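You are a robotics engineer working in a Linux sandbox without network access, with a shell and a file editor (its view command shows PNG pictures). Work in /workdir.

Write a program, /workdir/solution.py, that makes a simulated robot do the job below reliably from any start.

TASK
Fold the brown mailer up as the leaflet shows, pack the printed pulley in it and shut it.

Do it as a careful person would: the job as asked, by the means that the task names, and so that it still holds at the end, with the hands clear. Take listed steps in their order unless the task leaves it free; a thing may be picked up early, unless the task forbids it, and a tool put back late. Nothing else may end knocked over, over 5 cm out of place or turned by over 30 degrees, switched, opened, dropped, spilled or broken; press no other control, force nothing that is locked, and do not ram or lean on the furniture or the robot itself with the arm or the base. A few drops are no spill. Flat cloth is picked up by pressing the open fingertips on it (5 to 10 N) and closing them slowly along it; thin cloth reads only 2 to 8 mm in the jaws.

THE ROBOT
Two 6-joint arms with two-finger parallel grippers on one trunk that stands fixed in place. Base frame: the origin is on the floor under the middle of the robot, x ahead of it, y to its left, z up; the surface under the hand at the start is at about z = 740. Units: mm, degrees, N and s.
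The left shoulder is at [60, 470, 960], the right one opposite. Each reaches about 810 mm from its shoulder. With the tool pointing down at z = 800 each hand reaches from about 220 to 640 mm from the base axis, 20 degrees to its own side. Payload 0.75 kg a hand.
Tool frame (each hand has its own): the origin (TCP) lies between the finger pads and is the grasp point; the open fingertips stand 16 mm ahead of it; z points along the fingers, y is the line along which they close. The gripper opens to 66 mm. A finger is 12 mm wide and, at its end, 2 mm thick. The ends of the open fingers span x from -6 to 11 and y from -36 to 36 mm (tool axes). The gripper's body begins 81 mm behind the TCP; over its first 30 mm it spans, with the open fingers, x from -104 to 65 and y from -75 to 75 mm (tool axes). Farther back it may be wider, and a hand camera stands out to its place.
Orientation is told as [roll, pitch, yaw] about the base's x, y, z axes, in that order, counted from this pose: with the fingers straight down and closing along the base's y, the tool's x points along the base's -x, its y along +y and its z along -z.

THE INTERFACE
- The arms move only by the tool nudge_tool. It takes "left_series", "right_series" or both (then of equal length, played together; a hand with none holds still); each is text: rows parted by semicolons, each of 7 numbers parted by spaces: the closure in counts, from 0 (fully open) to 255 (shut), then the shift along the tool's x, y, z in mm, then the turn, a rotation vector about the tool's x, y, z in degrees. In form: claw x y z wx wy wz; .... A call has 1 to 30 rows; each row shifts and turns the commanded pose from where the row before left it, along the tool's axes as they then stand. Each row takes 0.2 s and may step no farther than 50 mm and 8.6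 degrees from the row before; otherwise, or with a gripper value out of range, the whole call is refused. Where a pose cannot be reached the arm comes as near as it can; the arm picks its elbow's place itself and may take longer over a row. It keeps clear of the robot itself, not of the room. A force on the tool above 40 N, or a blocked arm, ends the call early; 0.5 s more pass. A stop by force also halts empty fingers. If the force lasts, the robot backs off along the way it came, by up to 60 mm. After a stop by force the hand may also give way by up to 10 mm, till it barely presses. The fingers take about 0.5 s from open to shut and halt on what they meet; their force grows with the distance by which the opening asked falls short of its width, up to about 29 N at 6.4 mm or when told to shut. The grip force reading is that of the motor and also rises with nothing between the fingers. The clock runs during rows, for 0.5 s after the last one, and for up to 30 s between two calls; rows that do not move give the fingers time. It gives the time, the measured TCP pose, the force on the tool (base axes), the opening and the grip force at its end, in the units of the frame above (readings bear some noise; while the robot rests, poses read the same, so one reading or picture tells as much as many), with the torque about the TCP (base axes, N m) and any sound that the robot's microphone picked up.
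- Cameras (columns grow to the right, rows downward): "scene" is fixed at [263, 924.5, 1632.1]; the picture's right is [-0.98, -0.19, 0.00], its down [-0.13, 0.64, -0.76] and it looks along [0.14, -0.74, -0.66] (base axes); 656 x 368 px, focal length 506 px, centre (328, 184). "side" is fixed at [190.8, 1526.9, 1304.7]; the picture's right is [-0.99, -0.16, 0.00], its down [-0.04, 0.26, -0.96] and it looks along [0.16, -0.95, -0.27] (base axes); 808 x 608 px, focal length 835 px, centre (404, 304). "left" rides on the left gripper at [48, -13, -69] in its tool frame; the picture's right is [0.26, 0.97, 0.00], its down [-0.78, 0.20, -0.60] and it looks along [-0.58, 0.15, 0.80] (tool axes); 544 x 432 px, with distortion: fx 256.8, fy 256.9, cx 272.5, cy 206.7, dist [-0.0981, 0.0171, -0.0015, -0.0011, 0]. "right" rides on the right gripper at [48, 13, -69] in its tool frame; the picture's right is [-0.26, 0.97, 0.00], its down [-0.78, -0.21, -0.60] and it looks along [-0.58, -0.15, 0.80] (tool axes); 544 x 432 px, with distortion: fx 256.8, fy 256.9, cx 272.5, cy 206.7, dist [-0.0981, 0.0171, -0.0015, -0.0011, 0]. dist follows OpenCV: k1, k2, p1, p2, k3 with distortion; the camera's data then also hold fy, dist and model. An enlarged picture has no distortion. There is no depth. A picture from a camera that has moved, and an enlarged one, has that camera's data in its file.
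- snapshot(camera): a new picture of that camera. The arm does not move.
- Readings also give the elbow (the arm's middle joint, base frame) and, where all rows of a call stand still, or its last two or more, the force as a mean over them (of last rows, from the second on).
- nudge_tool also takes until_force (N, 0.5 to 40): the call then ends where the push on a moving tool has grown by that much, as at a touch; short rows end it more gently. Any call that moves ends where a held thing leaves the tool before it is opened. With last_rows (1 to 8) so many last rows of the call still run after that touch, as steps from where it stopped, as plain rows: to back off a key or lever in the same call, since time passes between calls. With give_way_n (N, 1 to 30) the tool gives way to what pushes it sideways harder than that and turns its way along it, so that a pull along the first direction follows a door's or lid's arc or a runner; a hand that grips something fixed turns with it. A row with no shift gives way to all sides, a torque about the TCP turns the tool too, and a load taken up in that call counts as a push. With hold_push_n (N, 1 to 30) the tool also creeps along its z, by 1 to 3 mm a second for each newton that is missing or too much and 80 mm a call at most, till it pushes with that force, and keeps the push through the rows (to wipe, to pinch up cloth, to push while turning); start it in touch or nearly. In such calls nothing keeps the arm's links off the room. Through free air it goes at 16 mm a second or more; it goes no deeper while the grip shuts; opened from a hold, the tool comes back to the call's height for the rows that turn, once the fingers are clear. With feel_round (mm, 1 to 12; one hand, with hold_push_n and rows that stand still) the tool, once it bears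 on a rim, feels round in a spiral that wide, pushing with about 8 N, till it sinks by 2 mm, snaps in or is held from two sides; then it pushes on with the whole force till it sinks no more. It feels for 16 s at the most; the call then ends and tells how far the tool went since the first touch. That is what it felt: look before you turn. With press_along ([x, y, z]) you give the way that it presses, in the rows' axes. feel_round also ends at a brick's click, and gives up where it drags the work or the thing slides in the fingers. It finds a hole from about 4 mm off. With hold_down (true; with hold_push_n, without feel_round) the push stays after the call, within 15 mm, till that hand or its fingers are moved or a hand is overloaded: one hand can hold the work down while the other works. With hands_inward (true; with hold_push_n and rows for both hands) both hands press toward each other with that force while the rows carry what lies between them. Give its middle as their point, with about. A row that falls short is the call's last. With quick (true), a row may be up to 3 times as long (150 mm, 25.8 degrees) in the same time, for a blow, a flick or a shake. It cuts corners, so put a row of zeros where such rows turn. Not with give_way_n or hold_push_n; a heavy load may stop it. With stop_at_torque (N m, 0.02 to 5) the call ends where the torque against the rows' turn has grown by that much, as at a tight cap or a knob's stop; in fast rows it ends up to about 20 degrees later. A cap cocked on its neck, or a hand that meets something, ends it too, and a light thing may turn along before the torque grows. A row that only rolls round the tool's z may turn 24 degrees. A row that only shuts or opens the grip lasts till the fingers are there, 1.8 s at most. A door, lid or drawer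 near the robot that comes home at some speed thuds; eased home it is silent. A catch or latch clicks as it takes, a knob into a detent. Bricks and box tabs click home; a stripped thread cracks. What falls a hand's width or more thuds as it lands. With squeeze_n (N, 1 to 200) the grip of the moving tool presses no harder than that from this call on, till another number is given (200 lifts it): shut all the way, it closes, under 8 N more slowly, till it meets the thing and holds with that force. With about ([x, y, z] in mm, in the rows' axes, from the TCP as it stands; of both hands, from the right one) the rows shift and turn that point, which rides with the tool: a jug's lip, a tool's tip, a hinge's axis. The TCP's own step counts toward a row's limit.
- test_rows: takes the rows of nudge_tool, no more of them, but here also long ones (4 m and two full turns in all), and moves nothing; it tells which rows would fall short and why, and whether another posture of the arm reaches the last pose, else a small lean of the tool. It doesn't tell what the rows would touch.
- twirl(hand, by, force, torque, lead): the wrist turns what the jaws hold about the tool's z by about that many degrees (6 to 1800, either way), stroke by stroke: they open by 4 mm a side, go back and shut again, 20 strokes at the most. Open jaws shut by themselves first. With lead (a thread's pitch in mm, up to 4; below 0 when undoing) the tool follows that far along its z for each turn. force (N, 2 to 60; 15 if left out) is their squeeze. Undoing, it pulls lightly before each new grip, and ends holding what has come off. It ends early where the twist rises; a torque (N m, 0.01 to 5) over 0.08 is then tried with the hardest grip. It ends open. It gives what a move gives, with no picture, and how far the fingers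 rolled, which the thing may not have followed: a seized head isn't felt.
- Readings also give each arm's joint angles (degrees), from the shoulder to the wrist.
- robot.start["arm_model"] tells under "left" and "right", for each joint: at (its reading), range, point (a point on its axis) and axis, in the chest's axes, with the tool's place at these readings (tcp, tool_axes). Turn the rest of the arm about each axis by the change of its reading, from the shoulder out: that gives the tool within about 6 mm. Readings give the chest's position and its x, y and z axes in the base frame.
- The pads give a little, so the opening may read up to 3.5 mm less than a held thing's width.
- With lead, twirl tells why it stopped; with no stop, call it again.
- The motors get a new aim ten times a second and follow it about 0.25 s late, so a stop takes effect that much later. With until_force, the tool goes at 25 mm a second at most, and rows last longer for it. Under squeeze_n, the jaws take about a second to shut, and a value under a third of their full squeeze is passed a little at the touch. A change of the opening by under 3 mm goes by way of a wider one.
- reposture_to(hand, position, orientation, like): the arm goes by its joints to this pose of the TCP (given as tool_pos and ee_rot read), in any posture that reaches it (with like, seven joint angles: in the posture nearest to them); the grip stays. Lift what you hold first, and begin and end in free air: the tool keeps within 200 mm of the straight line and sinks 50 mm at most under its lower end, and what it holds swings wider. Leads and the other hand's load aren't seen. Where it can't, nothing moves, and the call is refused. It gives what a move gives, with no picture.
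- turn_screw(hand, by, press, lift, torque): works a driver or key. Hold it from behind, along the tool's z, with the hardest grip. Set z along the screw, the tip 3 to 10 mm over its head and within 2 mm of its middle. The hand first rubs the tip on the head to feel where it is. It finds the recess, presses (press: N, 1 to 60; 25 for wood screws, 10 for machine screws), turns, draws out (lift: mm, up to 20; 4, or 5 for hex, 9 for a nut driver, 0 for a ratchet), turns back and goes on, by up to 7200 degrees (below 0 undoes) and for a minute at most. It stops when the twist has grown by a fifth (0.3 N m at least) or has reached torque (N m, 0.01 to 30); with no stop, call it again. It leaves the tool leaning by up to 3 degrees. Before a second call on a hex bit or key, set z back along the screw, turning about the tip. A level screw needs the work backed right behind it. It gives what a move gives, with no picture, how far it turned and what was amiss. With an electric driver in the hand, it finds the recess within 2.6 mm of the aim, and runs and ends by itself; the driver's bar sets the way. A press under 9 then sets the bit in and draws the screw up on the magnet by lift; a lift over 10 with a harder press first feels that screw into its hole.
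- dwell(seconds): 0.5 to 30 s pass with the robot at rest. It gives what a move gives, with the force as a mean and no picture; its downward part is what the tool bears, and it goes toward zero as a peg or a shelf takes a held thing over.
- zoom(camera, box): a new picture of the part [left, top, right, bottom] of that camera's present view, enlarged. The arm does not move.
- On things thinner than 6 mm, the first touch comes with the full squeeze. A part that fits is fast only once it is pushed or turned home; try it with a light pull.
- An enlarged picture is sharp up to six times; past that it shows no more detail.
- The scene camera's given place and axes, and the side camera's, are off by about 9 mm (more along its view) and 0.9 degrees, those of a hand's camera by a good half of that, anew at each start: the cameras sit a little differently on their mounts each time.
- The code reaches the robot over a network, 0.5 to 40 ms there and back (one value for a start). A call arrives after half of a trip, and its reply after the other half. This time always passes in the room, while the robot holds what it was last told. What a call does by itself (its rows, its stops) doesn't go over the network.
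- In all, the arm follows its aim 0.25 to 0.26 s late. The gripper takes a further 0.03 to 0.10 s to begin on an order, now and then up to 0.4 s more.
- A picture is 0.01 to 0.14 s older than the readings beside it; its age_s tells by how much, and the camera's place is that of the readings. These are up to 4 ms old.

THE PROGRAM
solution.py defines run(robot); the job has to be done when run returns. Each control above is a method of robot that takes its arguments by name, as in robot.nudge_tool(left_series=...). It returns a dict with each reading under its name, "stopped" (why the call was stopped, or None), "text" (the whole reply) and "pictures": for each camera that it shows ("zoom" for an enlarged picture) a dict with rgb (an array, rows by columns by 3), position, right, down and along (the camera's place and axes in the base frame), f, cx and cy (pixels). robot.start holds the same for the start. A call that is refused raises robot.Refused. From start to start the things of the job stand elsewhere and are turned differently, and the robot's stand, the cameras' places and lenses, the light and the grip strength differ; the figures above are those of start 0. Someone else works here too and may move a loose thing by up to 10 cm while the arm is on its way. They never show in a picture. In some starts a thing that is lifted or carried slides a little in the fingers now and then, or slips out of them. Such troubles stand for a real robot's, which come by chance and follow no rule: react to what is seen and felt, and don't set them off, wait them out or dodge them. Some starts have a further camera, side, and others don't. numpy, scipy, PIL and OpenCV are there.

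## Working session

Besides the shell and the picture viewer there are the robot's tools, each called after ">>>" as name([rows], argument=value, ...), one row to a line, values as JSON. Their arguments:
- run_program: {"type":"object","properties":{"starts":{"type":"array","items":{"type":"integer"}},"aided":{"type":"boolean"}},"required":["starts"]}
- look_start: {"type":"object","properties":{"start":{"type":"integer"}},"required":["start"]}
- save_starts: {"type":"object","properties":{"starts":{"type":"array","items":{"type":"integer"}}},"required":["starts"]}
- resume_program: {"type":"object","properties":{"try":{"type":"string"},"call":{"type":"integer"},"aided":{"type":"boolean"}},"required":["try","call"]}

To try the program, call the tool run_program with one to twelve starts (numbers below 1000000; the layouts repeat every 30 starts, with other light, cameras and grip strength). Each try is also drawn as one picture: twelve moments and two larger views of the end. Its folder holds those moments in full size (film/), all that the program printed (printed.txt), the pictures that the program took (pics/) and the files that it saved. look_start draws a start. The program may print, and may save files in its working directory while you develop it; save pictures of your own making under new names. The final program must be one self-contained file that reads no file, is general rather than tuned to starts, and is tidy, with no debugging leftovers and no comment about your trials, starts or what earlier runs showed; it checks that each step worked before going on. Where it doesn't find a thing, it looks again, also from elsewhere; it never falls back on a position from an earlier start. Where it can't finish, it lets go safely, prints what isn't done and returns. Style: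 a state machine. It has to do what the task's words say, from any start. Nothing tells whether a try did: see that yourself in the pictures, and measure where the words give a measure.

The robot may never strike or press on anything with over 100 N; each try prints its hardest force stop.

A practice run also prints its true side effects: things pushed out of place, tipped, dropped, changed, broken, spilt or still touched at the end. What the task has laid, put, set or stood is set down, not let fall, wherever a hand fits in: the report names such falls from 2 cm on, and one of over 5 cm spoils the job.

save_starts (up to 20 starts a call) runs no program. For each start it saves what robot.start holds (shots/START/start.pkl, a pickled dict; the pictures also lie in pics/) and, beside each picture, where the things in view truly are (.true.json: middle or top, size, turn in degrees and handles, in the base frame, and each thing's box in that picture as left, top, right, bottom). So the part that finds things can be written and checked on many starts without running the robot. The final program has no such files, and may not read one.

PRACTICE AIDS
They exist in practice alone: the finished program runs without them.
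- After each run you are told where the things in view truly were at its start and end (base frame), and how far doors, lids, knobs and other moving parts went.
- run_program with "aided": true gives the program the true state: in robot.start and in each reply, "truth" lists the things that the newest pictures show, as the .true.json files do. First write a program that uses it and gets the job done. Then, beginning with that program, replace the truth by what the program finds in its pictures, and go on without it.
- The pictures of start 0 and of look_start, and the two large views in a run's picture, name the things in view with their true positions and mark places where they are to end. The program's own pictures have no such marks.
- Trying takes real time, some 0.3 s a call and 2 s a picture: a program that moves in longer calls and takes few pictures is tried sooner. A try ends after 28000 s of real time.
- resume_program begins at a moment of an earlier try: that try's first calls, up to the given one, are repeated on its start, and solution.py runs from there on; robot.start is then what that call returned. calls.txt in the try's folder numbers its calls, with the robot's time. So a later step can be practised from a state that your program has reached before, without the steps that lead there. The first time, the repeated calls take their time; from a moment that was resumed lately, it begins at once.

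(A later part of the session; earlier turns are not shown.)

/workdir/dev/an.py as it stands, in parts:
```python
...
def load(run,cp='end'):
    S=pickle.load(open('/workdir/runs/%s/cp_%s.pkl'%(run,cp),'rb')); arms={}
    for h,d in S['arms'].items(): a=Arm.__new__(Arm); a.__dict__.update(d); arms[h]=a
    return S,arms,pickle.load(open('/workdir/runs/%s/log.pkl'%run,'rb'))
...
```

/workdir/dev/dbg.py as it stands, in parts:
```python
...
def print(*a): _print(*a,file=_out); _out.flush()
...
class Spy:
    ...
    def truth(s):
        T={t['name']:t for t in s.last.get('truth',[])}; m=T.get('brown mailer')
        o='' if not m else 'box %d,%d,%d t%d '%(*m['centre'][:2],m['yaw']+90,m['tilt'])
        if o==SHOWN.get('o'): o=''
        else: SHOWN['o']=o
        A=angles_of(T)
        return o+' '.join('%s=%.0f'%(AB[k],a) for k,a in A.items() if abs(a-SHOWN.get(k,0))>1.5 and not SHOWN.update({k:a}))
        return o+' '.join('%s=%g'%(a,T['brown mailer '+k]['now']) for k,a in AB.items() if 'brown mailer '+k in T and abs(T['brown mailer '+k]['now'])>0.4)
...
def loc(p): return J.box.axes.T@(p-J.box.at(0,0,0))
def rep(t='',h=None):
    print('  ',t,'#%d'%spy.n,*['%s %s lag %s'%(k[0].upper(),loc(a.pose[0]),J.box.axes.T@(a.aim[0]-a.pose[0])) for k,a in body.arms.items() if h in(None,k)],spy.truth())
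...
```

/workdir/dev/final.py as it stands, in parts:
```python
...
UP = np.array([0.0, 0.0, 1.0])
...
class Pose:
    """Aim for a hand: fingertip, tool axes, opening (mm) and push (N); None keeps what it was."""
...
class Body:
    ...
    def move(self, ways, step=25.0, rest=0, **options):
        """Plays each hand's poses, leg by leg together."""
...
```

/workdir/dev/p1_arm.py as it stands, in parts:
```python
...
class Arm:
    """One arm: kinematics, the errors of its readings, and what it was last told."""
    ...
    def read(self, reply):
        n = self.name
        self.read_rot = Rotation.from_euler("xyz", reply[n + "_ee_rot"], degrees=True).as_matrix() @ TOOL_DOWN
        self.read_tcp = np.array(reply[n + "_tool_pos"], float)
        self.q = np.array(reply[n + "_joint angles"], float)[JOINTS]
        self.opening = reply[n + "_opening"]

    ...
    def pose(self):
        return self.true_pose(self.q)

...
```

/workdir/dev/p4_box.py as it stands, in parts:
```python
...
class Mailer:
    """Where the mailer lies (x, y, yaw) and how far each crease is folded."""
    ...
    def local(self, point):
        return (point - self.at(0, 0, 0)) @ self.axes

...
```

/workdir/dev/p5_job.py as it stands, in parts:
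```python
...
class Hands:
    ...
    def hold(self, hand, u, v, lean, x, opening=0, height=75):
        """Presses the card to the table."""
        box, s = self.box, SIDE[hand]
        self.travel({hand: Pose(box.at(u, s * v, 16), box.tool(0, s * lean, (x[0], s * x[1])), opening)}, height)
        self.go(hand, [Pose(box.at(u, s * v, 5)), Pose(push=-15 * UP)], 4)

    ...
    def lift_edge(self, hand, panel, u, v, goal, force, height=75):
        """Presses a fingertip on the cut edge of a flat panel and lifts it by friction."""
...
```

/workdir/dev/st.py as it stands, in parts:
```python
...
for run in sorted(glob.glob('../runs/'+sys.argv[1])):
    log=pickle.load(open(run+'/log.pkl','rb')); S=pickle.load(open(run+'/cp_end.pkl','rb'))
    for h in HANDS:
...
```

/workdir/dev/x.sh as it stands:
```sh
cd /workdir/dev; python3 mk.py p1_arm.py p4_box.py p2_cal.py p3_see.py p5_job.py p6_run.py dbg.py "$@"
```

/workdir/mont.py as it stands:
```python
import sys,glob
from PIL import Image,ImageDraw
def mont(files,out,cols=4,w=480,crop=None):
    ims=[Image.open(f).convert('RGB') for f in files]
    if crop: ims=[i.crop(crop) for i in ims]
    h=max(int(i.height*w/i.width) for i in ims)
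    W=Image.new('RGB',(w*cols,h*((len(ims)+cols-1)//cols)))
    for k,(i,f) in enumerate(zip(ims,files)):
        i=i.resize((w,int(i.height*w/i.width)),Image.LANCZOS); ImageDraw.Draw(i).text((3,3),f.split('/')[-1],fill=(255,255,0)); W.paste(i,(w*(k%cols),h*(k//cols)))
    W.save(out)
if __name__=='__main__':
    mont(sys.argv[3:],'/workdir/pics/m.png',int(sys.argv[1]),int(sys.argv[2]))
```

```bash
cd /workdir/dev; cat t.py | head -60; grep -h -c "released" ../runs/08[0-2]*/out.txt ../runs/07*/out.txt 2>/dev/null | tr '\n' ' '; sed -n 120,200p ../runs/082_start187/out.txt
```

```text
from dry import *
import dry
WORLDS={7:dict(leaflet=(561,-530,-123),pulley=(533,20)),8:dict(leaflet=(700,-400,-120),pulley=(593,118))}
if len(sys.argv)>2: WORLD.update(WORLDS.get(int(sys.argv[2]),{}))
only=sys.argv[3] if len(sys.argv)>3 else ''
real=Dry.nudge_tool
def skip(s,**k):
    for h,Q in s.queue.items():
        if Q: a=s.arms[h]; a.q,_,a.claw=Q[-1]; a.opening=max(5.5,66*(1-a.claw/255))
    s.queue={h:[] for h in HANDS}; s.clicks=2; return {'stopped':None}
for place in eval(sys.argv[1]):
    b,J=new(place); print('#####',place)
    while (st:=J.steps_left()):
        name,_,f,*args=st[0]; on=re.search(only,name); Dry.nudge_tool=real if on else skip
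        if 'pulley' in name:
            p=vec(*WORLD['pulley'],744)
            if on: J.travel({'left':J.before_pulley('left',p,120)},0); J.travel({'left':J.before_pulley('left',p,50)},0); J.pack('left',p)
            J.done.add('packed')
        else: J.tries[name]+=1; f(*args)
        b.worst={k:v for k,v in b.worst.items() if on and not('>' in k and v[1][0] in('tip','finger') and not v[1][1].startswith('tr@'))}
        b.report(name); J.travel(J.look_poses()); b.report(' look')
4 2 2 5 2 2 2 2 2 2 14 0 0 0 0 10 6 2 7 2 3 8 6 0 0 0 0 0    f[0.5 0.7 -1.2] #243 R [-65 -46 19] lag [0.7 0.6 0.2] F=30
   f[1.7 0.8 -0.4] #244 R [-60 -46 27] lag [5 0.5 1.6] F=40
   f[3 0.7 0.2] #245 R [-51 -45 34] lag [5 -0.3 1.4] F=53
   f[2.5 0.3 -0.6] #246 R [-34 -44 41] lag [-2.4 -1.3 -1.6] F=80 ro=8
   f[2.8 -0.1 -1.1] #247 R [-28 -43 41] lag [1.3 -1.6 -0.7] F=93 rfe=26 ro=2
   f[4 0.3 -2.3] #248 R [-22 -45 37] lag [2.6 -0.0 -0.7] box 363,-172,-4 t0 F=96 rt=1
   f[4 0.1 -2.7] #249 R [-12 -44 32] lag [1.2 -1.0 -0.4] box 370,-173,-1 t0 
   f[6 0.2 -4] #250 R [-12 -44 27] lag [5 -1.5 -0.5] box 371,-173,0 t0 ro=-0
   f[5 -0.1 -4] #251 R [-4 -45 26] lag [-1.6 -0.4 -0.4] box 378,-173,2 t0 
   front #253 L [4 7 4] lag [24 13 1.0] R [-33 -45 77] lag [0.4 -0.4 -1.5] box 380,-173,2 t0 F=56 rfe=22 ro=6
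LOOK #257 0.93 (382 -173 3) F=56 | err [0.7 0.2 1.1] 
LOOK #260 0.92 (382 -173 3) F=55 | err [1.2 -0.2 1.1] 
STEP fold the front wall
   f[1.0 0.8 -2.1] #265 R [-52 -46 30] lag [0.5 0.7 0.7] 
   f[1.3 0.3 -0.8] #266 R [-48 -44 33] lag [2.5 -1.2 1.7] F=59
   f[1.6 0.1 -0.3] #267 R [-38 -44 39] lag [1.6 -0.8 0.7] F=78
   f[3.0 0.4 -1.2] #268 R [-31 -44 41] lag [4 -0.8 -0.1] F=93 ro=2
   f[6 1.2 -5] #269 R [-27 -43 39] lag [8 -1.6 -2.1] box 382,-173,3 t1 F=104 ro=-3 rt=3
   f[6 1.7 -6] #270 R [-11 -46 33] lag [-0.1 0.6 -1.4] box 399,-171,10 t0 F=96 rfe=20 ro=0
   f[7 1.6 -7] #271 R [-6 -44 28] lag [-0.0 -0.9 -1.5] box 402,-169,12 t0 
   f[7 1.5 -8] #272 R [-6 -44 27] lag [0.4 -1.1 -1.0] 
   front #274 L [-4 9 4] lag [32 11 1.4] R [-33 -46 76] lag [-0.2 0.7 -0.4] box 405,-168,13 t0 F=58 rfe=22 ro=3 rt=1
LOOK #278 0.94 (407 -168 14) F=57 | err [1.0 0.0 1.0] 
LOOK #281 0.94 (407 -168 14) F=57 | err [1.1 -0.2 1.0] 
STEP move the mailer within reach
   drag #284 L [115 96 4] lag [-9 -2.0 -4] R [94 -102 0.2] lag [1.2 -1.2 -0.2] box 397,-163,9 t0 
   drag #285 L [94 85 4] lag [6 4 -4] R [78 -108 -0.4] lag [0.9 0.2 0.4] box 384,-172,8 t0 
   drag #286 L [93 83 4] lag [-0.3 0.8 -4] R [63 -111 -0.0] lag [-0.5 -0.7 0.0] box 376,-166,4 t0 
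   drag #287 L [91 80 4] lag [-5 -0.8 -4] R [45 -116 0.0] lag [0.0 0.8 -0.0] box 368,-162,0 t0 
   drag #288 L [85 73 4] lag [-6 0.3 -4] R [28 -119 0.6] lag [-0.5 0.9 -0.6] box 358,-163,-3 t0 
LOOK #292 0.95 (358 -164 -2)  | err [0.1 0.0 1.0] 
STEP fold the front wall
   f[0.4 -0.2 -1.4] #296 R [-49 -45 32] lag [-1.5 0.0 -0.2] box 357,-164,-3 t0 
   f[0.5 -0.1 -0.4] #297 R [-47 -46 34] lag [1.0 0.7 1.3] F=61
   f[0.8 -0.1 0.4] #298 R [-38 -45 39] lag [1.4 0.2 1.2] box 356,-164,-3 t0 F=77
   f[2.1 0.2 0.1] #299 R [-31 -45 40] lag [4 -0.2 0.6] F=92
   f[5 0.6 -2.3] #300 R [-30 -43 37] lag [10 -2.4 -0.8] box 357,-164,-2 t0 F=100 ro=-2
   f[9 0.7 -8] #301 R [-20 -40 36] lag [9 -5 -5] box 358,-164,-2 t2 F=117 lbe=2 lo=2 ro=-9 rt=8
   f[6 0.6 -10] #302 R [0.5 -45 31] lag [-7 -0.3 -5] box 361,-165,0 t0 F=140 lfe=-8 rfe=-8 ro=0 rt=1
   f[4 0.4 -10] #303 R [1.7 -45 29] lag [-8 0.0 -4] F=143 lfe=-17 rfe=-19
   front #305 L [28 23 3] lag [-0.3 -2.9 1.6] R [-32 -45 77] lag [-0.8 -0.4 -2.0] box 360,-165,1 t0 F=87 lfe=-12 rfe=-3 lo=0
LOOK #309 0.98 (362 -167 2) F=84 lfe=-10 rfe=6 | err [0.1 -0.5 0.6] 
STEP fold the back wall
   table -1.0026288116760043 #316 R [75 -110 12] lag [0.8 0.0 0.0] box 361,-167,1 t0 
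   edge [-7 16 -0.8] #317 R [69 -89 12] lag [7 -15 -0.2] box 356,-154,4 t0 ro=2
   0 #317 R [69 -89 12] lag [7 -15 -0.2] 
   released #318 R [74 -118 20] lag [2.3 -1.2 1.1] 
   grip 0 #321 R [79 -98 25] lag [-2.7 -1.3 -3] 
Trouble: the right back ear is not in the grip
LOOK #331 0.98 (358 -152 4) B=-1 lid=1 rbe=-2 | err [0.0 0.5 0.2] 
STEP fold the back wall
   table -0.24569525788808733 #337 R [75 -110 12] lag [0.5 -0.3 -0.8] box 356,-152,3 t0 
   edge [-4 0.9 -0.7] #338 R [72 -104 12] lag [4 0.1 0.5] box 356,-152,4 t0 
   14 #341 R [53 -72 24] lag [19 -30 -0.2] 
   released #342 R [77 -117 34] lag [-0.7 -0.5 -0.7] box 356,-151,4 t0 
   table -0.42681373767516106 #349 R [80 -110 12] lag [-4 0.5 -0.6] 
   edge [1.6 1.6 -0.6] #350 R [78 -103 12] lag [-1.6 -0.6 0.2] 
   44 #356 R [79 -89 47] lag [-0.7 -3 -4] rbe=44
   released #357 R [80 -106 57] lag [-3 1.5 -1.3] rbe=18
   grip 1.9 #360 R [77 -99 24] lag [-0.3 0.1 -2.3] rbe=55
   raised #361 R [55 -100 34] lag [-0.4 0.6 -2.7] B=43 lid=-3
   flat #365 R [56 -123 52] lag [2.1 1.0 0.9] box 355,-151,4 t0 B=10 rbe=10
   grip 1.7 #372 R [140 -97 104] lag [-0.6 2.2 -1.7] box 356,-152,4 t0 B=44 lid=7 rw=8
   85 #373 R [60 -98 136] lag [-2.6 3 -2.7] box 355,-152,4 t0 B=79 lid=10 rw=6
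   held #376 R [148 -97 96] lag [-0.1 2.0 -2.2] box 356,-151,4 t0 B=42 lid=3
   140 #377 R [-41 -97 99] lag [0.7 2.5 -5] box 357,-151,4 t0 lbe=0 rbe=0 ro=-0 rw=-9 B=134
   f[3 5 -6] #378 R [-51 -98 82] lag [-1.6 3 -4] box 359,-151,5 t0 lid=10 lbe=-3 rbe=-3 B=139
   f[4 6 -7] #379 R [-61 -98 62] lag [-1.2 3 -0.5] box 360,-151,5 t0 lid=20 lbe=-9 rbe=-9 rw=-5 B=142
   f[3 7 -6] #380 R [-61 -98 62] lag [-1.2 4 0.1] lbe=-12 rbe=-13
   back #384 L [1.7 152 8] lag [-1.7 3 -2.5] R [52 -149 136] lag [0.5 -0.4 -2.6] box 359,-151,5 t0 B=86 lbe=-10 rbe=-3 lo=-1 rw=0 F=84
LOOK #388 0.92 (359 -151 5) B=87 lid=3 lbe=-11 rbe=-2 | err [0.1 -0.9 0.5] 
```

```bash
cd /workdir/dev; python3 t.py "[(352,-175,-1)]" 7 'front wall|back wall' 2>&1 | head -30; grep -n "def first_work_place" -B32 -A45 p3_see.py
```

```text
##### (352, -175, -1)
raise the front wall | stand 7 r cam raise_by_ear:191
fold the front wall | stand 12 r rail tr@fold_front:218
fold the back wall | leanl -10 [59]; leaflet -5 r mount raise_by_ear:199
197-        for _ in range(4):
198-            slopes = (view.project(place + np.eye(3)[:2]) - view.project(place)).T
199-            drawn, drawn_area = hull_middle(view.project(place + rims))
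200-            place = place + np.r_[np.linalg.lstsq(slopes, middle - drawn, rcond=None)[0], 0]
201-        found.append((abs(np.log(area / (drawn_area + 1) + 1e-3)), place))
202-    misfit, place = min(found, key=lambda f: f[0], default=(1, None))
203-    return place if misfit < 0.22 else None
204-
205-
206-def room_on_table(views, place):
207-    """For each cell of the table grid, how far (mm) it lies inside the free part of the table."""
208-    free = panel_at((TABLE_GRID - Mailer(place).at(0, 0, 0)) @ turn([0, 0, place[2]])) >= 0
209-    for view in views:
210-        bare = (np.abs(view.tint) < 0.17) & (view.robot == 0) & (view.green < 0.1)
211-        free |= from_above(view, cv2.erode(bare.astype(np.uint8), np.ones((2, 2)))) > 0.9
212-    free = cv2.morphologyEx(free.astype(np.uint8), cv2.MORPH_CLOSE, np.ones((5, 5)))
213-    return GRID * (cv2.distanceTransform(free, cv2.DIST_L2, 5) - cv2.distanceTransform(1 - free, cv2.DIST_L2, 5))
214-
215-
216-def lack_of_room(room, points, margin=0):
217-    return np.maximum(margin - sample(room, (points - TABLE_GRID[0, 0, :2])[..., ::-1] / GRID), 0)
218-
219-
220-def leading_hand(place):
221-    """The hand that comes at the front of a mailer in this place more easily."""
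222-    return "left" if place[2] < place[1] / 20 else "right"
223-
224-
225-def closer_hand(place):
226-    return "left" if place[1] > 0 else "right"
227-
228-
229:def first_work_place(room, pulley):
230-    """The place where both arms reach the flat blank best and neither it nor the hands meet other things."""
231-    far_edge, near_edge = EDGE_POINT[EDGE_POINT[:, 0] > 60, :2], EDGE_POINT[EDGE_POINT[:, 0] <= 60, :2]
232-    pressed = np.array(mirrored([(-30, 155), (76, 141)]))
233-    low_hands = np.array(mirrored([(-85, 255), (0, 262), (95, 255), (150, 220)]))
234-    high_hands = np.array(mirrored([(205, 200), (175, 250), (130, 300)]))
235-    cameras = np.array(mirrored([(-85, 285), (-10, 325), (95, 285)]))
236-    spots = np.stack(np.meshgrid(np.arange(340, 421, 4), np.arange(-200, 201, 5)), -1).reshape(-1, 1, 2)
237-    x, y = spots[:, 0].T
238-    found = []
239-    for yaw in range(-17, 18, 2):
240-        axes = turn([0, 0, yaw])[:2, :2].T
241-        s = np.array([SIDE[leading_hand((0, across, yaw))] for across in y])
242-        awkward = [(x - 364) / 14, (y + 20) / 45, (s * yaw + 5) / 5, (1 - s) / 2,
243-                   np.minimum(s * y + 30, 0) / 12, np.maximum(350 + 3 * s * yaw - x, 0) / 5]
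244-        cost = np.square(awkward).sum(0)
245-        for points, margin, weight in ((far_edge, 6, 0.7), (near_edge, 6, 0.05), (pressed, 10, 0.5)):
246-            cost += weight * lack_of_room(room, spots + points @ axes, margin).max(1)
247-        off_tray = np.linalg.norm(spots + high_hands @ axes - pulley[:2], axis=2) > 100
248-        cost += 0.1 * (np.minimum(lack_of_room(room, spots + high_hands @ axes), 40) * off_tray).sum(1)
249-        cost += 0.1 * np.minimum(lack_of_room(room, spots + low_hands @ axes), 30).sum(1)
250-        cost += 0.15 * np.maximum(50 - np.linalg.norm(spots + cameras @ axes - pulley[:2], axis=2), 0).sum(1)
251-        found.append((cost.min(), vec(*spots[cost.argmin(), 0], yaw)))
252-    return min(found, key=lambda f: f[0])[1]
253-
254-
255-def last_work_place(room, first):
256-    """The place nearest the middle between the arms to which the box can slide once its walls are up."""
257-    s = SIDE[closer_hand(first)]
258-    axes = turn([0, 0, 5 * s])[:2, :2].T
259-    on_table = np.array([(68, 100), (68, 0), (68, -100), (-40, s * 100), (-54, -s * 58)]) @ axes
260-    way = np.linspace(first[:2], vec(364, 20 * s), 30)
261-    free = np.cumsum(lack_of_room(room, way[:, None] + on_table).max(1)) == 0
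262-    return vec(*way[max(free.sum() - 1, 0)], 5 * s)
```

```bash
cd /workdir/dev; cat > op7.py <<'E'
import sys,glob,re,pickle
exec(''.join(open('/workdir/dev/'+f).read() for f in 'p1_arm.py p4_box.py'.split()))
np.set_printoptions(suppress=True,linewidth=200,formatter={'float_kind':lambda x:'%.1f'%x})
d=glob.glob('/workdir/runs/%s*'%sys.argv[1])[0]; h=sys.argv[2]; log={n:(k,r) for n,k,_,r in pickle.load(open(d+'/log.pkl','rb'))}
for rg in sys.argv[3:]:
    n0,n1=map(int,rg.split('-'))
    cps=[c for c in [int(re.findall(r'cp_(\d+)',f)[0]) for f in glob.glob(d+'/cp_[0-9]*.pkl')] if c<n0]
    S=pickle.load(open(d+'/cp_%s.pkl'%(max(cps) if cps else 'end'),'rb')); b=Mailer(S['place'])
    for n in range(n0,n1+1):
        if n not in log: continue
        k,r=log[n]; a=Arm.__new__(Arm); a.__dict__.update(S['arms'][h]); a.read(r)
        tip,rot=a.pose; T={t['name']:t for t in r.get('truth',[])}; m=T.get('brown mailer',{})
        print(n,k[:2],b.local(tip),'lean %.0f'%np.degrees(np.arccos(-rot[2,2])),'z',b.axes.T@rot[:,2],'x',b.axes.T@rot[:,0],'F',(b.axes.T@r[h+'_wrist_force']).round().astype(int),m.get('centre',[0,0])[:2],m.get('yaw'))
E
python3 op7.py 082 left 61-63 238-253 294-304; ls ../runs/082_start187/film | head -20
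```

```text
61 nu [-30.4 6.9 20.0] lean 40 z [-0.0 -0.6 -0.8] x [-1.0 0.0 -0.0] F [-4  6  2] [351.0, -175.0] -92.0
62 nu [-31.0 9.5 3.7] lean 40 z [-0.0 -0.6 -0.8] x [-1.0 0.0 0.0] F [ 1 -2 12] [350.0, -174.0] -92.0
63 nu [-31.4 9.5 3.7] lean 40 z [-0.0 -0.6 -0.8] x [-1.0 0.0 0.0] F [ 1 -2 12] [350.0, -174.0] -92.0
238 nu [31.3 19.7 21.8] lean 48 z [0.1 -0.7 -0.7] x [-1.0 -0.1 -0.1] F [-6  6  2] [355.0, -170.0] -98.0
239 nu [29.7 22.4 4.2] lean 49 z [0.2 -0.7 -0.7] x [-1.0 -0.1 -0.1] F [ 6 -3 13] [355.0, -170.0] -98.0
240 nu [28.6 21.8 4.7] lean 49 z [0.2 -0.7 -0.7] x [-1.0 -0.1 -0.1] F [ 4 -3 14] [355.0, -170.0] -98.0
241 nu [28.2 22.2 4.0] lean 49 z [0.2 -0.7 -0.7] x [-1.0 -0.1 -0.1] F [ 5 -2 12] [355.0, -170.0] -98.0
242 nu [28.2 22.1 4.1] lean 49 z [0.2 -0.7 -0.7] x [-1.0 -0.1 -0.1] F [ 5 -4 13] [355.0, -170.0] -98.0
243 nu [28.5 21.9 5.2] lean 49 z [0.2 -0.7 -0.7] x [-1.0 -0.1 -0.1] F [ 2  1 17] [355.0, -170.0] -98.0
244 nu [28.2 22.2 4.0] lean 49 z [0.2 -0.7 -0.7] x [-1.0 -0.1 -0.1] F [ 3 -1 15] [355.0, -170.0] -98.0
245 nu [27.9 22.2 3.9] lean 49 z [0.2 -0.7 -0.7] x [-1.0 -0.1 -0.1] F [ 4  0 15] [355.0, -170.0] -98.0
246 nu [27.2 21.9 4.8] lean 49 z [0.1 -0.7 -0.7] x [-1.0 -0.1 -0.1] F [ 1  5 18] [355.0, -170.0] -98.0
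247 nu [26.2 21.3 4.1] lean 49 z [0.1 -0.7 -0.7] x [-1.0 -0.1 -0.1] F [-1  8 19] [355.0, -170.0] -98.0
248 nu [24.9 19.3 5.2] lean 49 z [0.1 -0.7 -0.7] x [-1.0 -0.1 -0.1] F [ 4 -1 16] [363.0, -172.0] -94.0
249 nu [11.2 11.5 4.6] lean 49 z [0.1 -0.7 -0.7] x [-1.0 -0.1 -0.1] F [ 3  0 15] [370.0, -173.0] -91.0
250 nu [11.3 11.9 4.2] lean 49 z [0.1 -0.7 -0.7] x [-1.0 -0.1 -0.1] F [ 3  1 15] [371.0, -173.0] -90.0
251 nu [4.1 7.6 4.5] lean 49 z [0.1 -0.7 -0.7] x [-1.0 -0.1 -0.1] F [ 2  2 16] [378.0, -173.0] -88.0
252 dw [3.1 7.1 4.3] lean 49 z [0.1 -0.7 -0.7] x [-1.0 -0.1 -0.1] F [ 3 -1 16] [379.0, -173.0] -88.0
253 nu [3.6 7.1 4.0] lean 49 z [0.1 -0.7 -0.7] x [-1.0 -0.1 -0.1] F [-7  5 19] [380.0, -173.0] -88.0
294 nu [32.1 22.3 4.4] lean 45 z [0.1 -0.7 -0.7] x [-1.0 -0.0 -0.0] F [ 4 -4 13] [357.0, -164.0] -93.0
295 nu [31.5 22.1 4.3] lean 45 z [0.0 -0.7 -0.7] x [-1.0 -0.0 -0.0] F [ 4 -5 13] [357.0, -164.0] -93.0
296 nu [31.0 22.5 3.3] lean 45 z [0.0 -0.7 -0.7] x [-1.0 -0.0 -0.0] F [ 3 -1 14] [357.0, -164.0] -93.0
297 nu [31.7 22.6 3.9] lean 45 z [0.0 -0.7 -0.7] x [-1.0 -0.0 -0.0] F [ 4 -2 15] [357.0, -164.0] -93.0
298 nu [31.6 22.4 4.0] lean 45 z [0.0 -0.7 -0.7] x [-1.0 -0.0 -0.0] F [ 5 -3 15] [356.0, -164.0] -93.0
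299 nu [31.6 22.3 4.1] lean 45 z [0.0 -0.7 -0.7] x [-1.0 -0.0 -0.0] F [ 6 -5 15] [356.0, -164.0] -93.0
300 nu [32.0 22.2 4.5] lean 45 z [0.0 -0.7 -0.7] x [-1.0 -0.0 -0.0] F [ 4  2 16] [357.0, -164.0] -92.0
301 nu [33.1 22.7 5.7] lean 45 z [0.0 -0.7 -0.7] x [-1.0 -0.0 -0.0] F [ 8  2 17] [358.0, -164.0] -92.0
302 nu [29.7 22.6 3.6] lean 45 z [0.0 -0.7 -0.7] x [-1.0 -0.0 -0.0] F [12 -2 15] [361.0, -165.0] -90.0
303 nu [30.0 22.6 4.3] lean 45 z [0.0 -0.7 -0.7] x [-1.0 -0.0 -0.0] F [ 9  0 15] [361.0, -165.0] -90.0
304 dw [28.0 22.8 3.3] lean 44 z [0.0 -0.7 -0.7] x [-1.0 -0.0 -0.0] F [ 9  1 16] [360.0, -165.0] -89.0
00_0s.png
01_38s.png
02_66s.png
03_103s.png
04_131s.png
05_185s.png
06_238s.png
07_339s.png
08_418s.png
09_623s.png
10_733s.png
11_857s.png
```

```bash
cd /workdir; sed -n '236,256p;262,275p' runs/082_start187/calls.txt | cut -c1-60; python3 mont.py 2 1400 runs/082_start187/film/07_339s.png runs/082_start187/film/08_418s.png runs/082_start187/film/09_623s.png runs/082_start187/film/10_733s.png; cat dev/dry.py | head -70
```

```text
236 397.3 s snapshot
237 397.4 s snapshot
238 407.7 s nudge_tool
239 409.4 s nudge_tool
240 416.1 s nudge_tool
241 418.3 s nudge_tool
242 419.2 s nudge_tool
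243 420.4 s nudge_tool
244 421.3 s nudge_tool
245 422.3 s nudge_tool
246 423.7 s nudge_tool
247 424.7 s nudge_tool
248 425.6 s nudge_tool
249 426.6 s nudge_tool
250 427.3 s nudge_tool
251 428.0 s nudge_tool
252 458.5 s dwell
253 460.9 s nudge_tool
254 467.6 s nudge_tool
255 470.5 s nudge_tool
256 470.6 s snapshot
262 486.3 s nudge_tool
263 492.9 s nudge_tool
264 494.1 s nudge_tool
265 494.8 s nudge_tool
266 495.5 s nudge_tool
267 496.5 s nudge_tool
268 497.4 s nudge_tool
269 498.4 s nudge_tool
270 499.3 s nudge_tool
271 500.0 s nudge_tool
272 500.8 s nudge_tool
273 531.3 s dwell
274 533.7 s nudge_tool
275 540.4 s nudge_tool
import pickle,sys,inspect
from scipy.spatial import cKDTree
for f in ('p1_arm','p4_box','p2_cal','p3_see','p5_job','p6_run'): exec(compile(open('/workdir/dev/%s.py'%f).read(),f,'exec'))
np.set_printoptions(suppress=True,linewidth=200,precision=0)
START=pickle.load(open('/workdir/shots/1/start.pkl','rb'))
LOW=[]; WORLD=dict(leaflet=(722,0,-90),pulley=(520,290))
def rep(*a): pass
def cp(*a): pass
def pic(*a,**k): pass
def fine(*a): pass
def note(*a): pass
def boxpts(x,y,s,d=10):
    g=[np.linspace(a,b,max(2,int((b-a)/d)+1)) for a,b in (x,y,s)]; P=np.stack(np.meshgrid(*g,indexing='ij'),-1); m=np.ones(P.shape[:3],bool); m[1:-1,1:-1,1:-1]=False
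    P=P[m]; P[:,2]=15.5-P[:,2]; return P
PARTS={'rail':boxpts((-30,20),(-75,75),(97,125)),'cam':boxpts((20,65),(-22,22),(82,105)),'body':boxpts((-28,28),(-32,32),(97,225)),'mount':boxpts((-104,-20),(-25,25),(105,170))}
def fingers(o):
    P=[]
    for s in list(range(0,30,3))+list(range(30,98,8)):
        f=min(s/70,1)
        for x in np.linspace(-1-25*f,9+14*f,3 if s<20 else 5):
            for y in (7*f,2+29*f):
                for k in(-1,1): P.append((x,k*(o/2+y),15.5-s))
    return np.array(P)
def handpts(a):
    tip,R=a.pose; o=66*(1-a.claw/255); F=fingers(o); d={'tip':F[F[:,2]>5],'finger':F[F[:,2]<=5],**PARTS}
    d={k:(P-TIP)@R.T+tip for k,P in d.items()}
    pts=a.chain(a.q)[2]; ax=unit(pts[4]-pts[2]); e1=unit(cross(ax,UP)); e2=cross(ax,e1)
    d['arm']=np.array([pts[4]-ax*t+28*(e1*cosd(w)+e2*sind(w)) for t in range(-20,200,20) for w in range(0,360,45)])
    return np.vstack(list(d.values())),np.concatenate([[k]*len(P) for k,P in d.items()])
def panel_dist(box,name,P):
    R,t=box.frame(name); L=(P-t)@R; poly=np.array(PANELS[name][3],float); A=poly; B=np.roll(poly,-1,0); D=B-A
    w=L[:,None,:2]-A; f=np.clip((w*D).sum(2)/(D*D).sum(1),0,1); d=np.linalg.norm(w-f[...,None]*D,axis=2).min(1)
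    ins=(((A[:,1]>L[:,1:2])!=(B[:,1]>L[:,1:2]))&(w[...,0]<w[...,1]*D[:,0]/np.where(D[:,1]==0,1,D[:,1]))).sum(1)%2==1
    return np.hypot(np.where(ins,0,d),np.maximum(abs(L[:,2]-MID)-MID,0))
class Dry(Body):
    def __init__(s):
        s.start=START; super().__init__(s); s.queue={h:[] for h in HANDS}; s.worst={}; s.rows=0; s.calls=0; s.job=None; s.skip=()
        for h,a in s.arms.items():
            def wrap(a=a,f=a.row_to):
                def g(tip,rot,claw,push):
                    r=f(tip,rot,claw,push); s.queue[a.name].append((a.aim_q.copy(),tip,claw)); return r
                return g
            a.row_to=wrap()
            def wrap2(a=a,f=a.within_reach):
                def g(tip,rot):
                    r=f(tip,rot)
                    if tip[2]<950: s.note('lean'+a.name[0],-np.linalg.norm(turn_of(r@rot.T)),([f.lineno for f in inspect.stack(0) if f.filename=='p5_job' and f.function not in('go','press','follow','travel')][:1] if r is not rot else 0,))
                    return r
                return g
            a.within_reach=wrap2()
    def take(s,r): s.reply=r
    def dwell(s,**k): return {'stopped':None}
    def snapshot(s,**k): pass
    def note(s,key,val,info):
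        if key not in s.worst or val<s.worst[key][0]: s.worst[key]=(val,info)
    def nudge_tool(s,**k):
        fr=[f for f in inspect.stack(0) if f.filename in('p5_job','p6_run') and f.function not in('go','press','follow')]; where='%s:%d'%(fr[0].function,fr[0].lineno) if fr else '-'
        if fr and fr[0].function=='travel' and len(fr)>1: where='tr@%s:%d'%(fr[1].function,fr[1].lineno)
        s.calls+=1
        for i in range(max(map(len,s.queue.values()))):
            s.rows+=1
            for h,Q in s.queue.items():
                if i<len(Q):
                    a=s.arms[h]; q,tip,a.claw=Q[i]; s.note('speed',-abs(q-a.q).max(),(h[0],where)); a.q=q; a.opening=max(47 if 'pack' in where else 5.5,66*(1-a.claw/255))
                    s.note('miss',-np.linalg.norm(a.pose[0]-tip),(h[0],where)); s.note('q5',abs(q[4]),(h[0],where))
                    m=np.minimum(q-a.limits[:,0],a.limits[:,1]-q); s.note('limit',m.min(),(h[0],int(m.argmin())+1,where))
            H={h:handpts(a) for h,a in s.arms.items()}
            d,j=cKDTree(H['left'][0]).query(H['right'][0]); i0=d.argmin(); s.note('hands',d[i0],(H['left'][1][j[i0]],H['right'][1][i0],where))
            for h,(P,N) in H.items():
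                pass
```

View /workdir/pics/m.png

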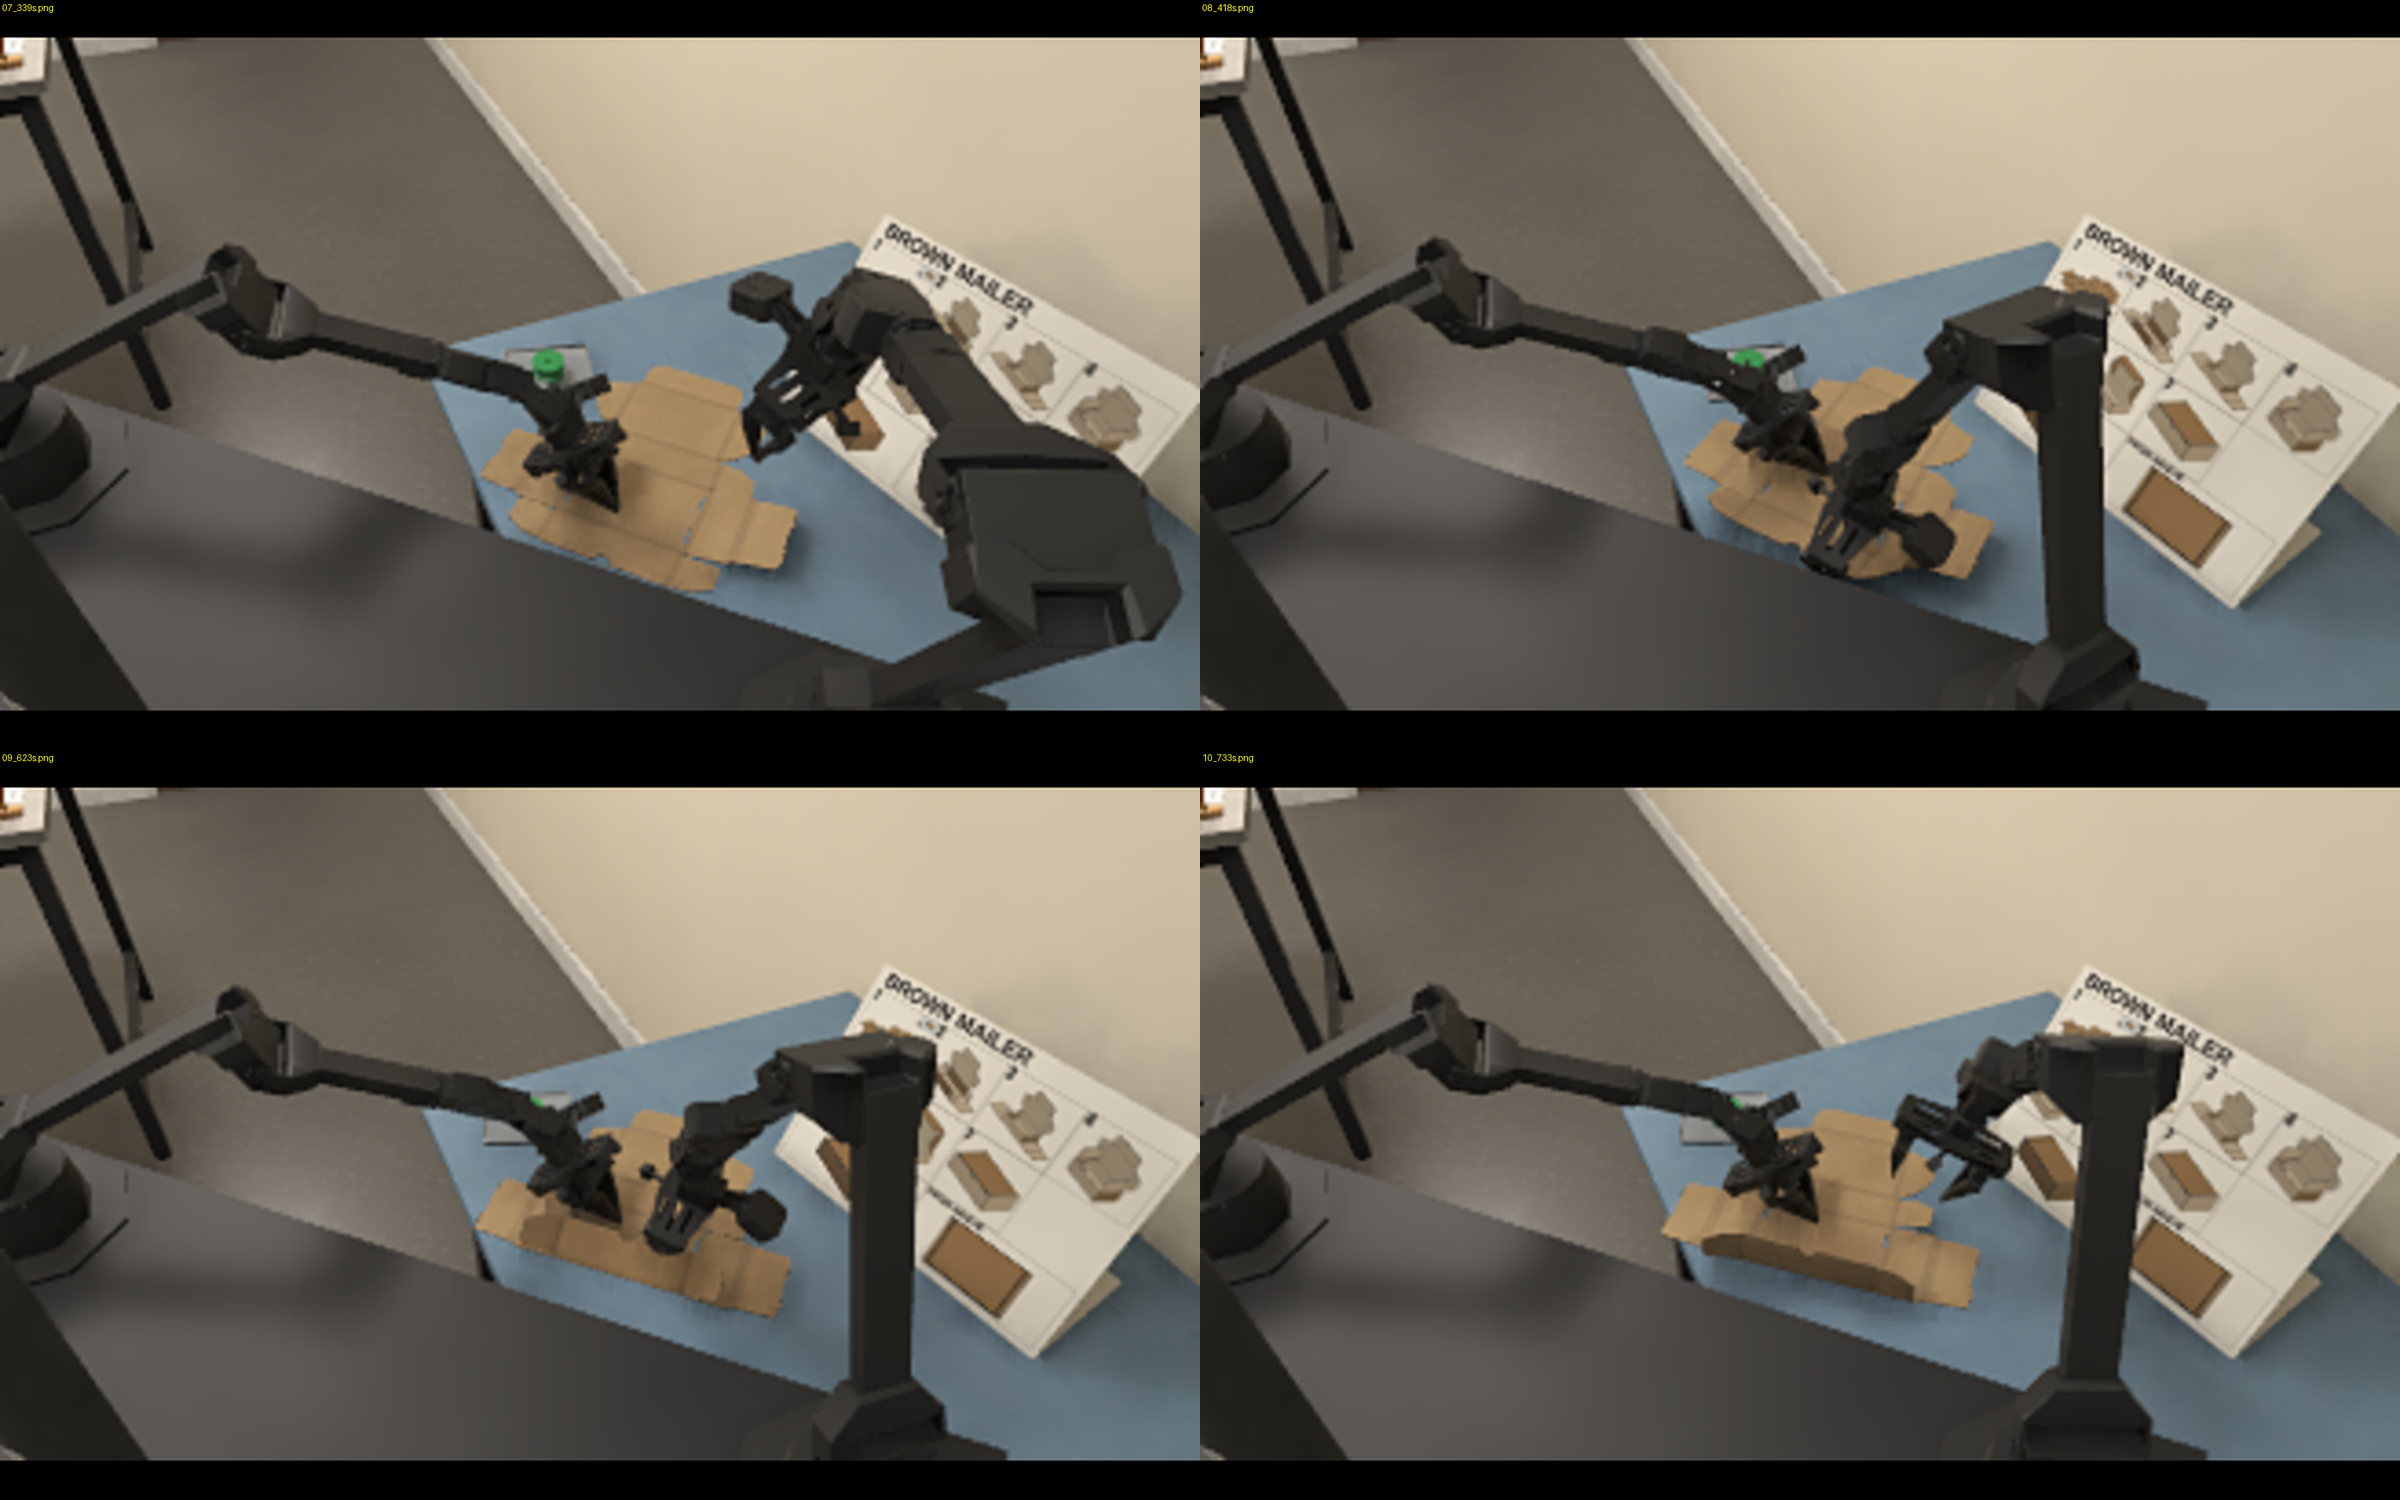

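```bash
cd /workdir/dev; cat > op8.py <<'E'
import sys,glob,re,pickle,os
exec(''.join(open('/workdir/dev/'+f).read() for f in 'p1_arm.py p4_box.py'.split()))
np.set_printoptions(suppress=True,linewidth=200,formatter={'float_kind':lambda x:'%.0f'%x})
rows=[]
for d in sorted(glob.glob('/workdir/runs/0[5-8]*')):
    if not os.path.exists(d+'/out.txt') or not os.path.exists(d+'/log.pkl'): continue
    t=open(d+'/out.txt').read(); ms=re.findall(r'   front #(\d+) L \[(.*?)\] lag \[(.*?)\] R \[(.*?)\] lag \[(.*?)\]',t)
    if not ms: continue
    log={n:r for n,k,_,r in pickle.load(open(d+'/log.pkl','rb'))}; S=pickle.load(open(d+'/cp_end.pkl','rb'))
    for n,lp,ll,rp,rl in ms:
        lp,ll,rp,rl=(np.array(x.split(),float) for x in (lp,ll,rp,rl)); h='left' if lp[2]<rp[2] else 'right'
        a=Arm.__new__(Arm); a.__dict__.update(S['arms'][h]); a.read(log[int(n)]); rot=a.pose[1]
        rows.append((np.degrees(np.arccos(-rot[2,2])),os.path.basename(d),h[0],np.linalg.norm((ll if h=='left' else rl)[:2])))
print(' | '.join('%.0f %s %s %.0f'%(a,b.replace('start',''),c,e) for a,b,c,e in sorted(rows)))
E
timeout 550 python3 op8.py
```

```text
41 050_31 r 2 | 41 074_138 r 5 | 42 055_70 r 3 | 42 050_48 r 3 | 42 080_153 r 5 | 42 074_124 r 4 | 42 058_75 r 4 | 42 050_39 r 4 | 42 058_72 r 7 | 42 074_135 r 4 | 42 055_32 r 2 | 42 060_60018 r 5 | 42 060_734409 r 3 | 42 080_150 r 8 | 42 080_159 r 3 | 42 074_121 r 4 | 42 055_38 r 4 | 42 060_888881 r 2 | 42 055_43 r 2 | 42 050_44 r 3 | 42 050_40 r 4 | 42 058_60 r 3 | 42 060_9014 r 6 | 42 080_156 r 3 | 42 074_134 r 5 | 42 074_1020 r 6 | 42 058_77 r 3 | 42 050_8 r 4 | 42 055_47 r 6 | 42 074_98 r 6 | 42 055_49 r 3 | 42 080_160 r 6 | 42 058_64 r 6 | 42 058_65 r 5 | 42 055_46 r 3 | 42 080_163 r 5 | 42 080_152 r 3 | 42 080_161 r 3 | 42 058_76 r 5 | 42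 058_66 r 4 | 42 058_63 r 5 | 42 060_777019 r 7 | 42 080_151 r 3 | 42 055_41 r 3 | 42 050_42 r 5 | 42 060_50011 r 4 | 42 050_30 r 5 | 42 050_35 r 8 | 42 060_123433 r 5 | 42 060_302 r 4 | 42 060_4240 l 6 | 42 080_162 r 7 | 44 082_187 l 3 | 48 055_67 l 3 | 48 074_127 l 4 | 49 082_187 l 27 | 49 082_187 l 34 | 50 058_97 l 2 | 50 055_37 l 3
```

```bash
cd /workdir/dev; cat > e13.py <<'E'
def exp():
    b=J.box
    J.hold('left',-76,10,40,(-1,0)); rep('hold')
    try: J.lift_edge('right','right front ear',-76,136,40,7)
    except Trouble as t: print(t)
    J.hold('right',0,70,25,(-1,0))
    for lean,v in ((30,75),(40,45),(45,30),(49,20),(52,20)):
        J.hold('left',28,v,lean,(-1,0))
        o=[]
        for f in (2,4,6,8):
            body.move({'left':Pose(push=-15*UP-f*b.axes[:,1]*-0.5-f*b.axes[:,0]*0.86),'right':Pose(push=-15*UP+0.5*f*b.axes[:,0])},rest=2)
            o.append('%s %s'%(loc(L.pose[0]),b.axes.T@L.felt))
        print(lean,'%.0f'%np.degrees(np.arccos(-L.pose[1][2,2])),' | '.join(o),spy.truth())
        body.move({'left':Pose(push=-15*UP),'right':Pose(push=-15*UP)})
E
sh x.sh e13.py ../runs/082_start187/cp_60.pkl
```

```text
resume at call 60
```

>>> resume_program(try="082_start187", call=60, aided=true)

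```text
start 187: the program ran to its end; ended at 212 s after 89 calls; force stops 1, the hardest at 40 N; side effects: po box is still touched; po box left side is still touched; picture: runs/083_start187/film.png
truly, at the start (base frame, mm): brown mailer middle [300.0, -136.0, 741.0], turned -117.0 degrees; printed pulley middle [533.0, 20.0, 756.0], turned 121.0 degrees; brown mailer inside top [304.0, -137.0, 743.0], turned -117.0 degrees; mailer leaflet middle [561.0, -530.0, 873.0], turned -123.0 degrees; brown mailer right lid wing middle [400.0, -294.0, 741.0], turned to 0.0 degrees (shut 90.0, open 0.0); brown mailer tuck flap middle [510.0, -241.0, 741.0], turned to -0.0 degrees (shut 90.0, open 0.0); brown mailer right back ear middle [322.0, -268.0, 741.0], turned to 0.0 degrees (shut 90.0, open 0.0); brown mailer lid middle [443.0, -207.0, 741.0], turned to -0.0 degrees (shut 90.0, open 0.0); brown mailer back wall middle [372.0, -172.0, 741.0], turned to -0.0 degrees (shut 90.0, open 0.0); brown mailer right wall top middle [235.0, -265.0, 741.0], turned to 0.0 degrees (shut 90.0, open 0.0); brown mailer right inner wall middle [222.0, -291.0, 741.0], turned to 0.0 degrees (shut 90.0, open 0.0); brown mailer right outer wall middle [249.0, -238.0, 741.0], turned to -0.0 degrees (shut 90.0, open 0.0); brown mailer left lid wing middle [487.0, -122.0, 741.0], turned to 0.0 degrees (shut 90.0, open 0.0); brown mailer left back ear middle [420.0, -74.0, 741.0], turned to 0.0 degrees (shut 90.0, open 0.0); brown mailer right front ear middle [181.0, -197.0, 741.0], turned to -0.0 degrees (shut 90.0, open 0.0)
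truly, at the end (base frame, mm): brown mailer middle [350.0, -174.0, 741.0], turned -92.0 degrees; printed pulley middle [534.0, 24.0, 756.0], turned 120.0 degrees; brown mailer inside top [354.0, -174.0, 743.0], turned -92.0 degrees; brown mailer right outer wall middle [345.0, -289.0, 742.0], turned to 0.1 degrees (shut 90.0, open 0.0); brown mailer back wall middle [430.0, -177.0, 742.0], turned to 0.0 degrees (shut 90.0, open 0.0); brown mailer right wall top middle [344.0, -319.0, 742.0], turned to -0.0 degrees (shut 90.0, open 0.0); brown mailer right back ear middle [425.0, -286.0, 742.0], turned to 0.1 degrees (shut 90.0, open 0.0); brown mailer left outer wall middle [354.0, -59.0, 741.0], turned to -0.2 degrees (shut 90.0, open 0.0); brown mailer left back ear middle [433.0, -69.0, 742.0], turned to 0.1 degrees (shut 90.0, open 0.0); brown mailer right front ear middle [266.0, -280.0, 742.0], turned to 0.3 degrees (shut 90.0, open 0.0); brown mailer right inner wall middle [343.0, -348.0, 742.0], turned to -0.0 degrees (shut 90.0, open 0.0); brown mailer front wall middle [269.0, -171.0, 742.0], turned to 0.0 degrees (shut 90.0, open 0.0); brown mailer left wall top middle [355.0, -30.0, 741.0], turned to 1.1 degrees (shut 90.0, open 0.0); brown mailer lid middle [509.0, -180.0, 742.0], turned to -0.0 degrees (shut 90.0, open 0.0); brown mailer left front ear middle [275.0, -63.0, 742.0], turned to 0.0 degrees (shut 90.0, open 0.0); brown mailer left lid wing middle [514.0, -84.0, 742.0], turned to 0.4 degrees (shut 90.0, open 0.0)
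truly, parts that move: brown mailer right lid wing turns from 90 (shut) to 0 (open) degrees: 0 at the start, 0 to 0.1 on the way, 0.1 at the end; brown mailer tuck flap turns from 90 (shut) to 0 (open) degrees: -0 at the start, -0 to -0 on the way, -0 at the end; brown mailer right back ear turns from 90 (shut) to 0 (open) degrees: 0 at the start, 0 to 0.1 on the way, 0.1 at the end; brown mailer lid turns from 90 (shut) to 0 (open) degrees: -0 at the start, -0 to -0 on the way, -0 at the end; brown mailer back wall turns from 90 (shut) to 0 (open) degrees: -0 at the start, -0 to 0.1 on the way, 0 at the end; brown mailer right wall top turns from 90 (shut) to 0 (open) degrees: 0 at the start, 0 to 0 on the way, -0 at the end; brown mailer right inner wall turns from 90 (shut) to 0 (open) degrees: 0 at the start, 0 to 0 on the way, -0 at the end; brown mailer right outer wall turns from 90 (shut) to 0 (open) degrees: -0 at the start, -0 to 0.1 on the way, 0.1 at the end
```

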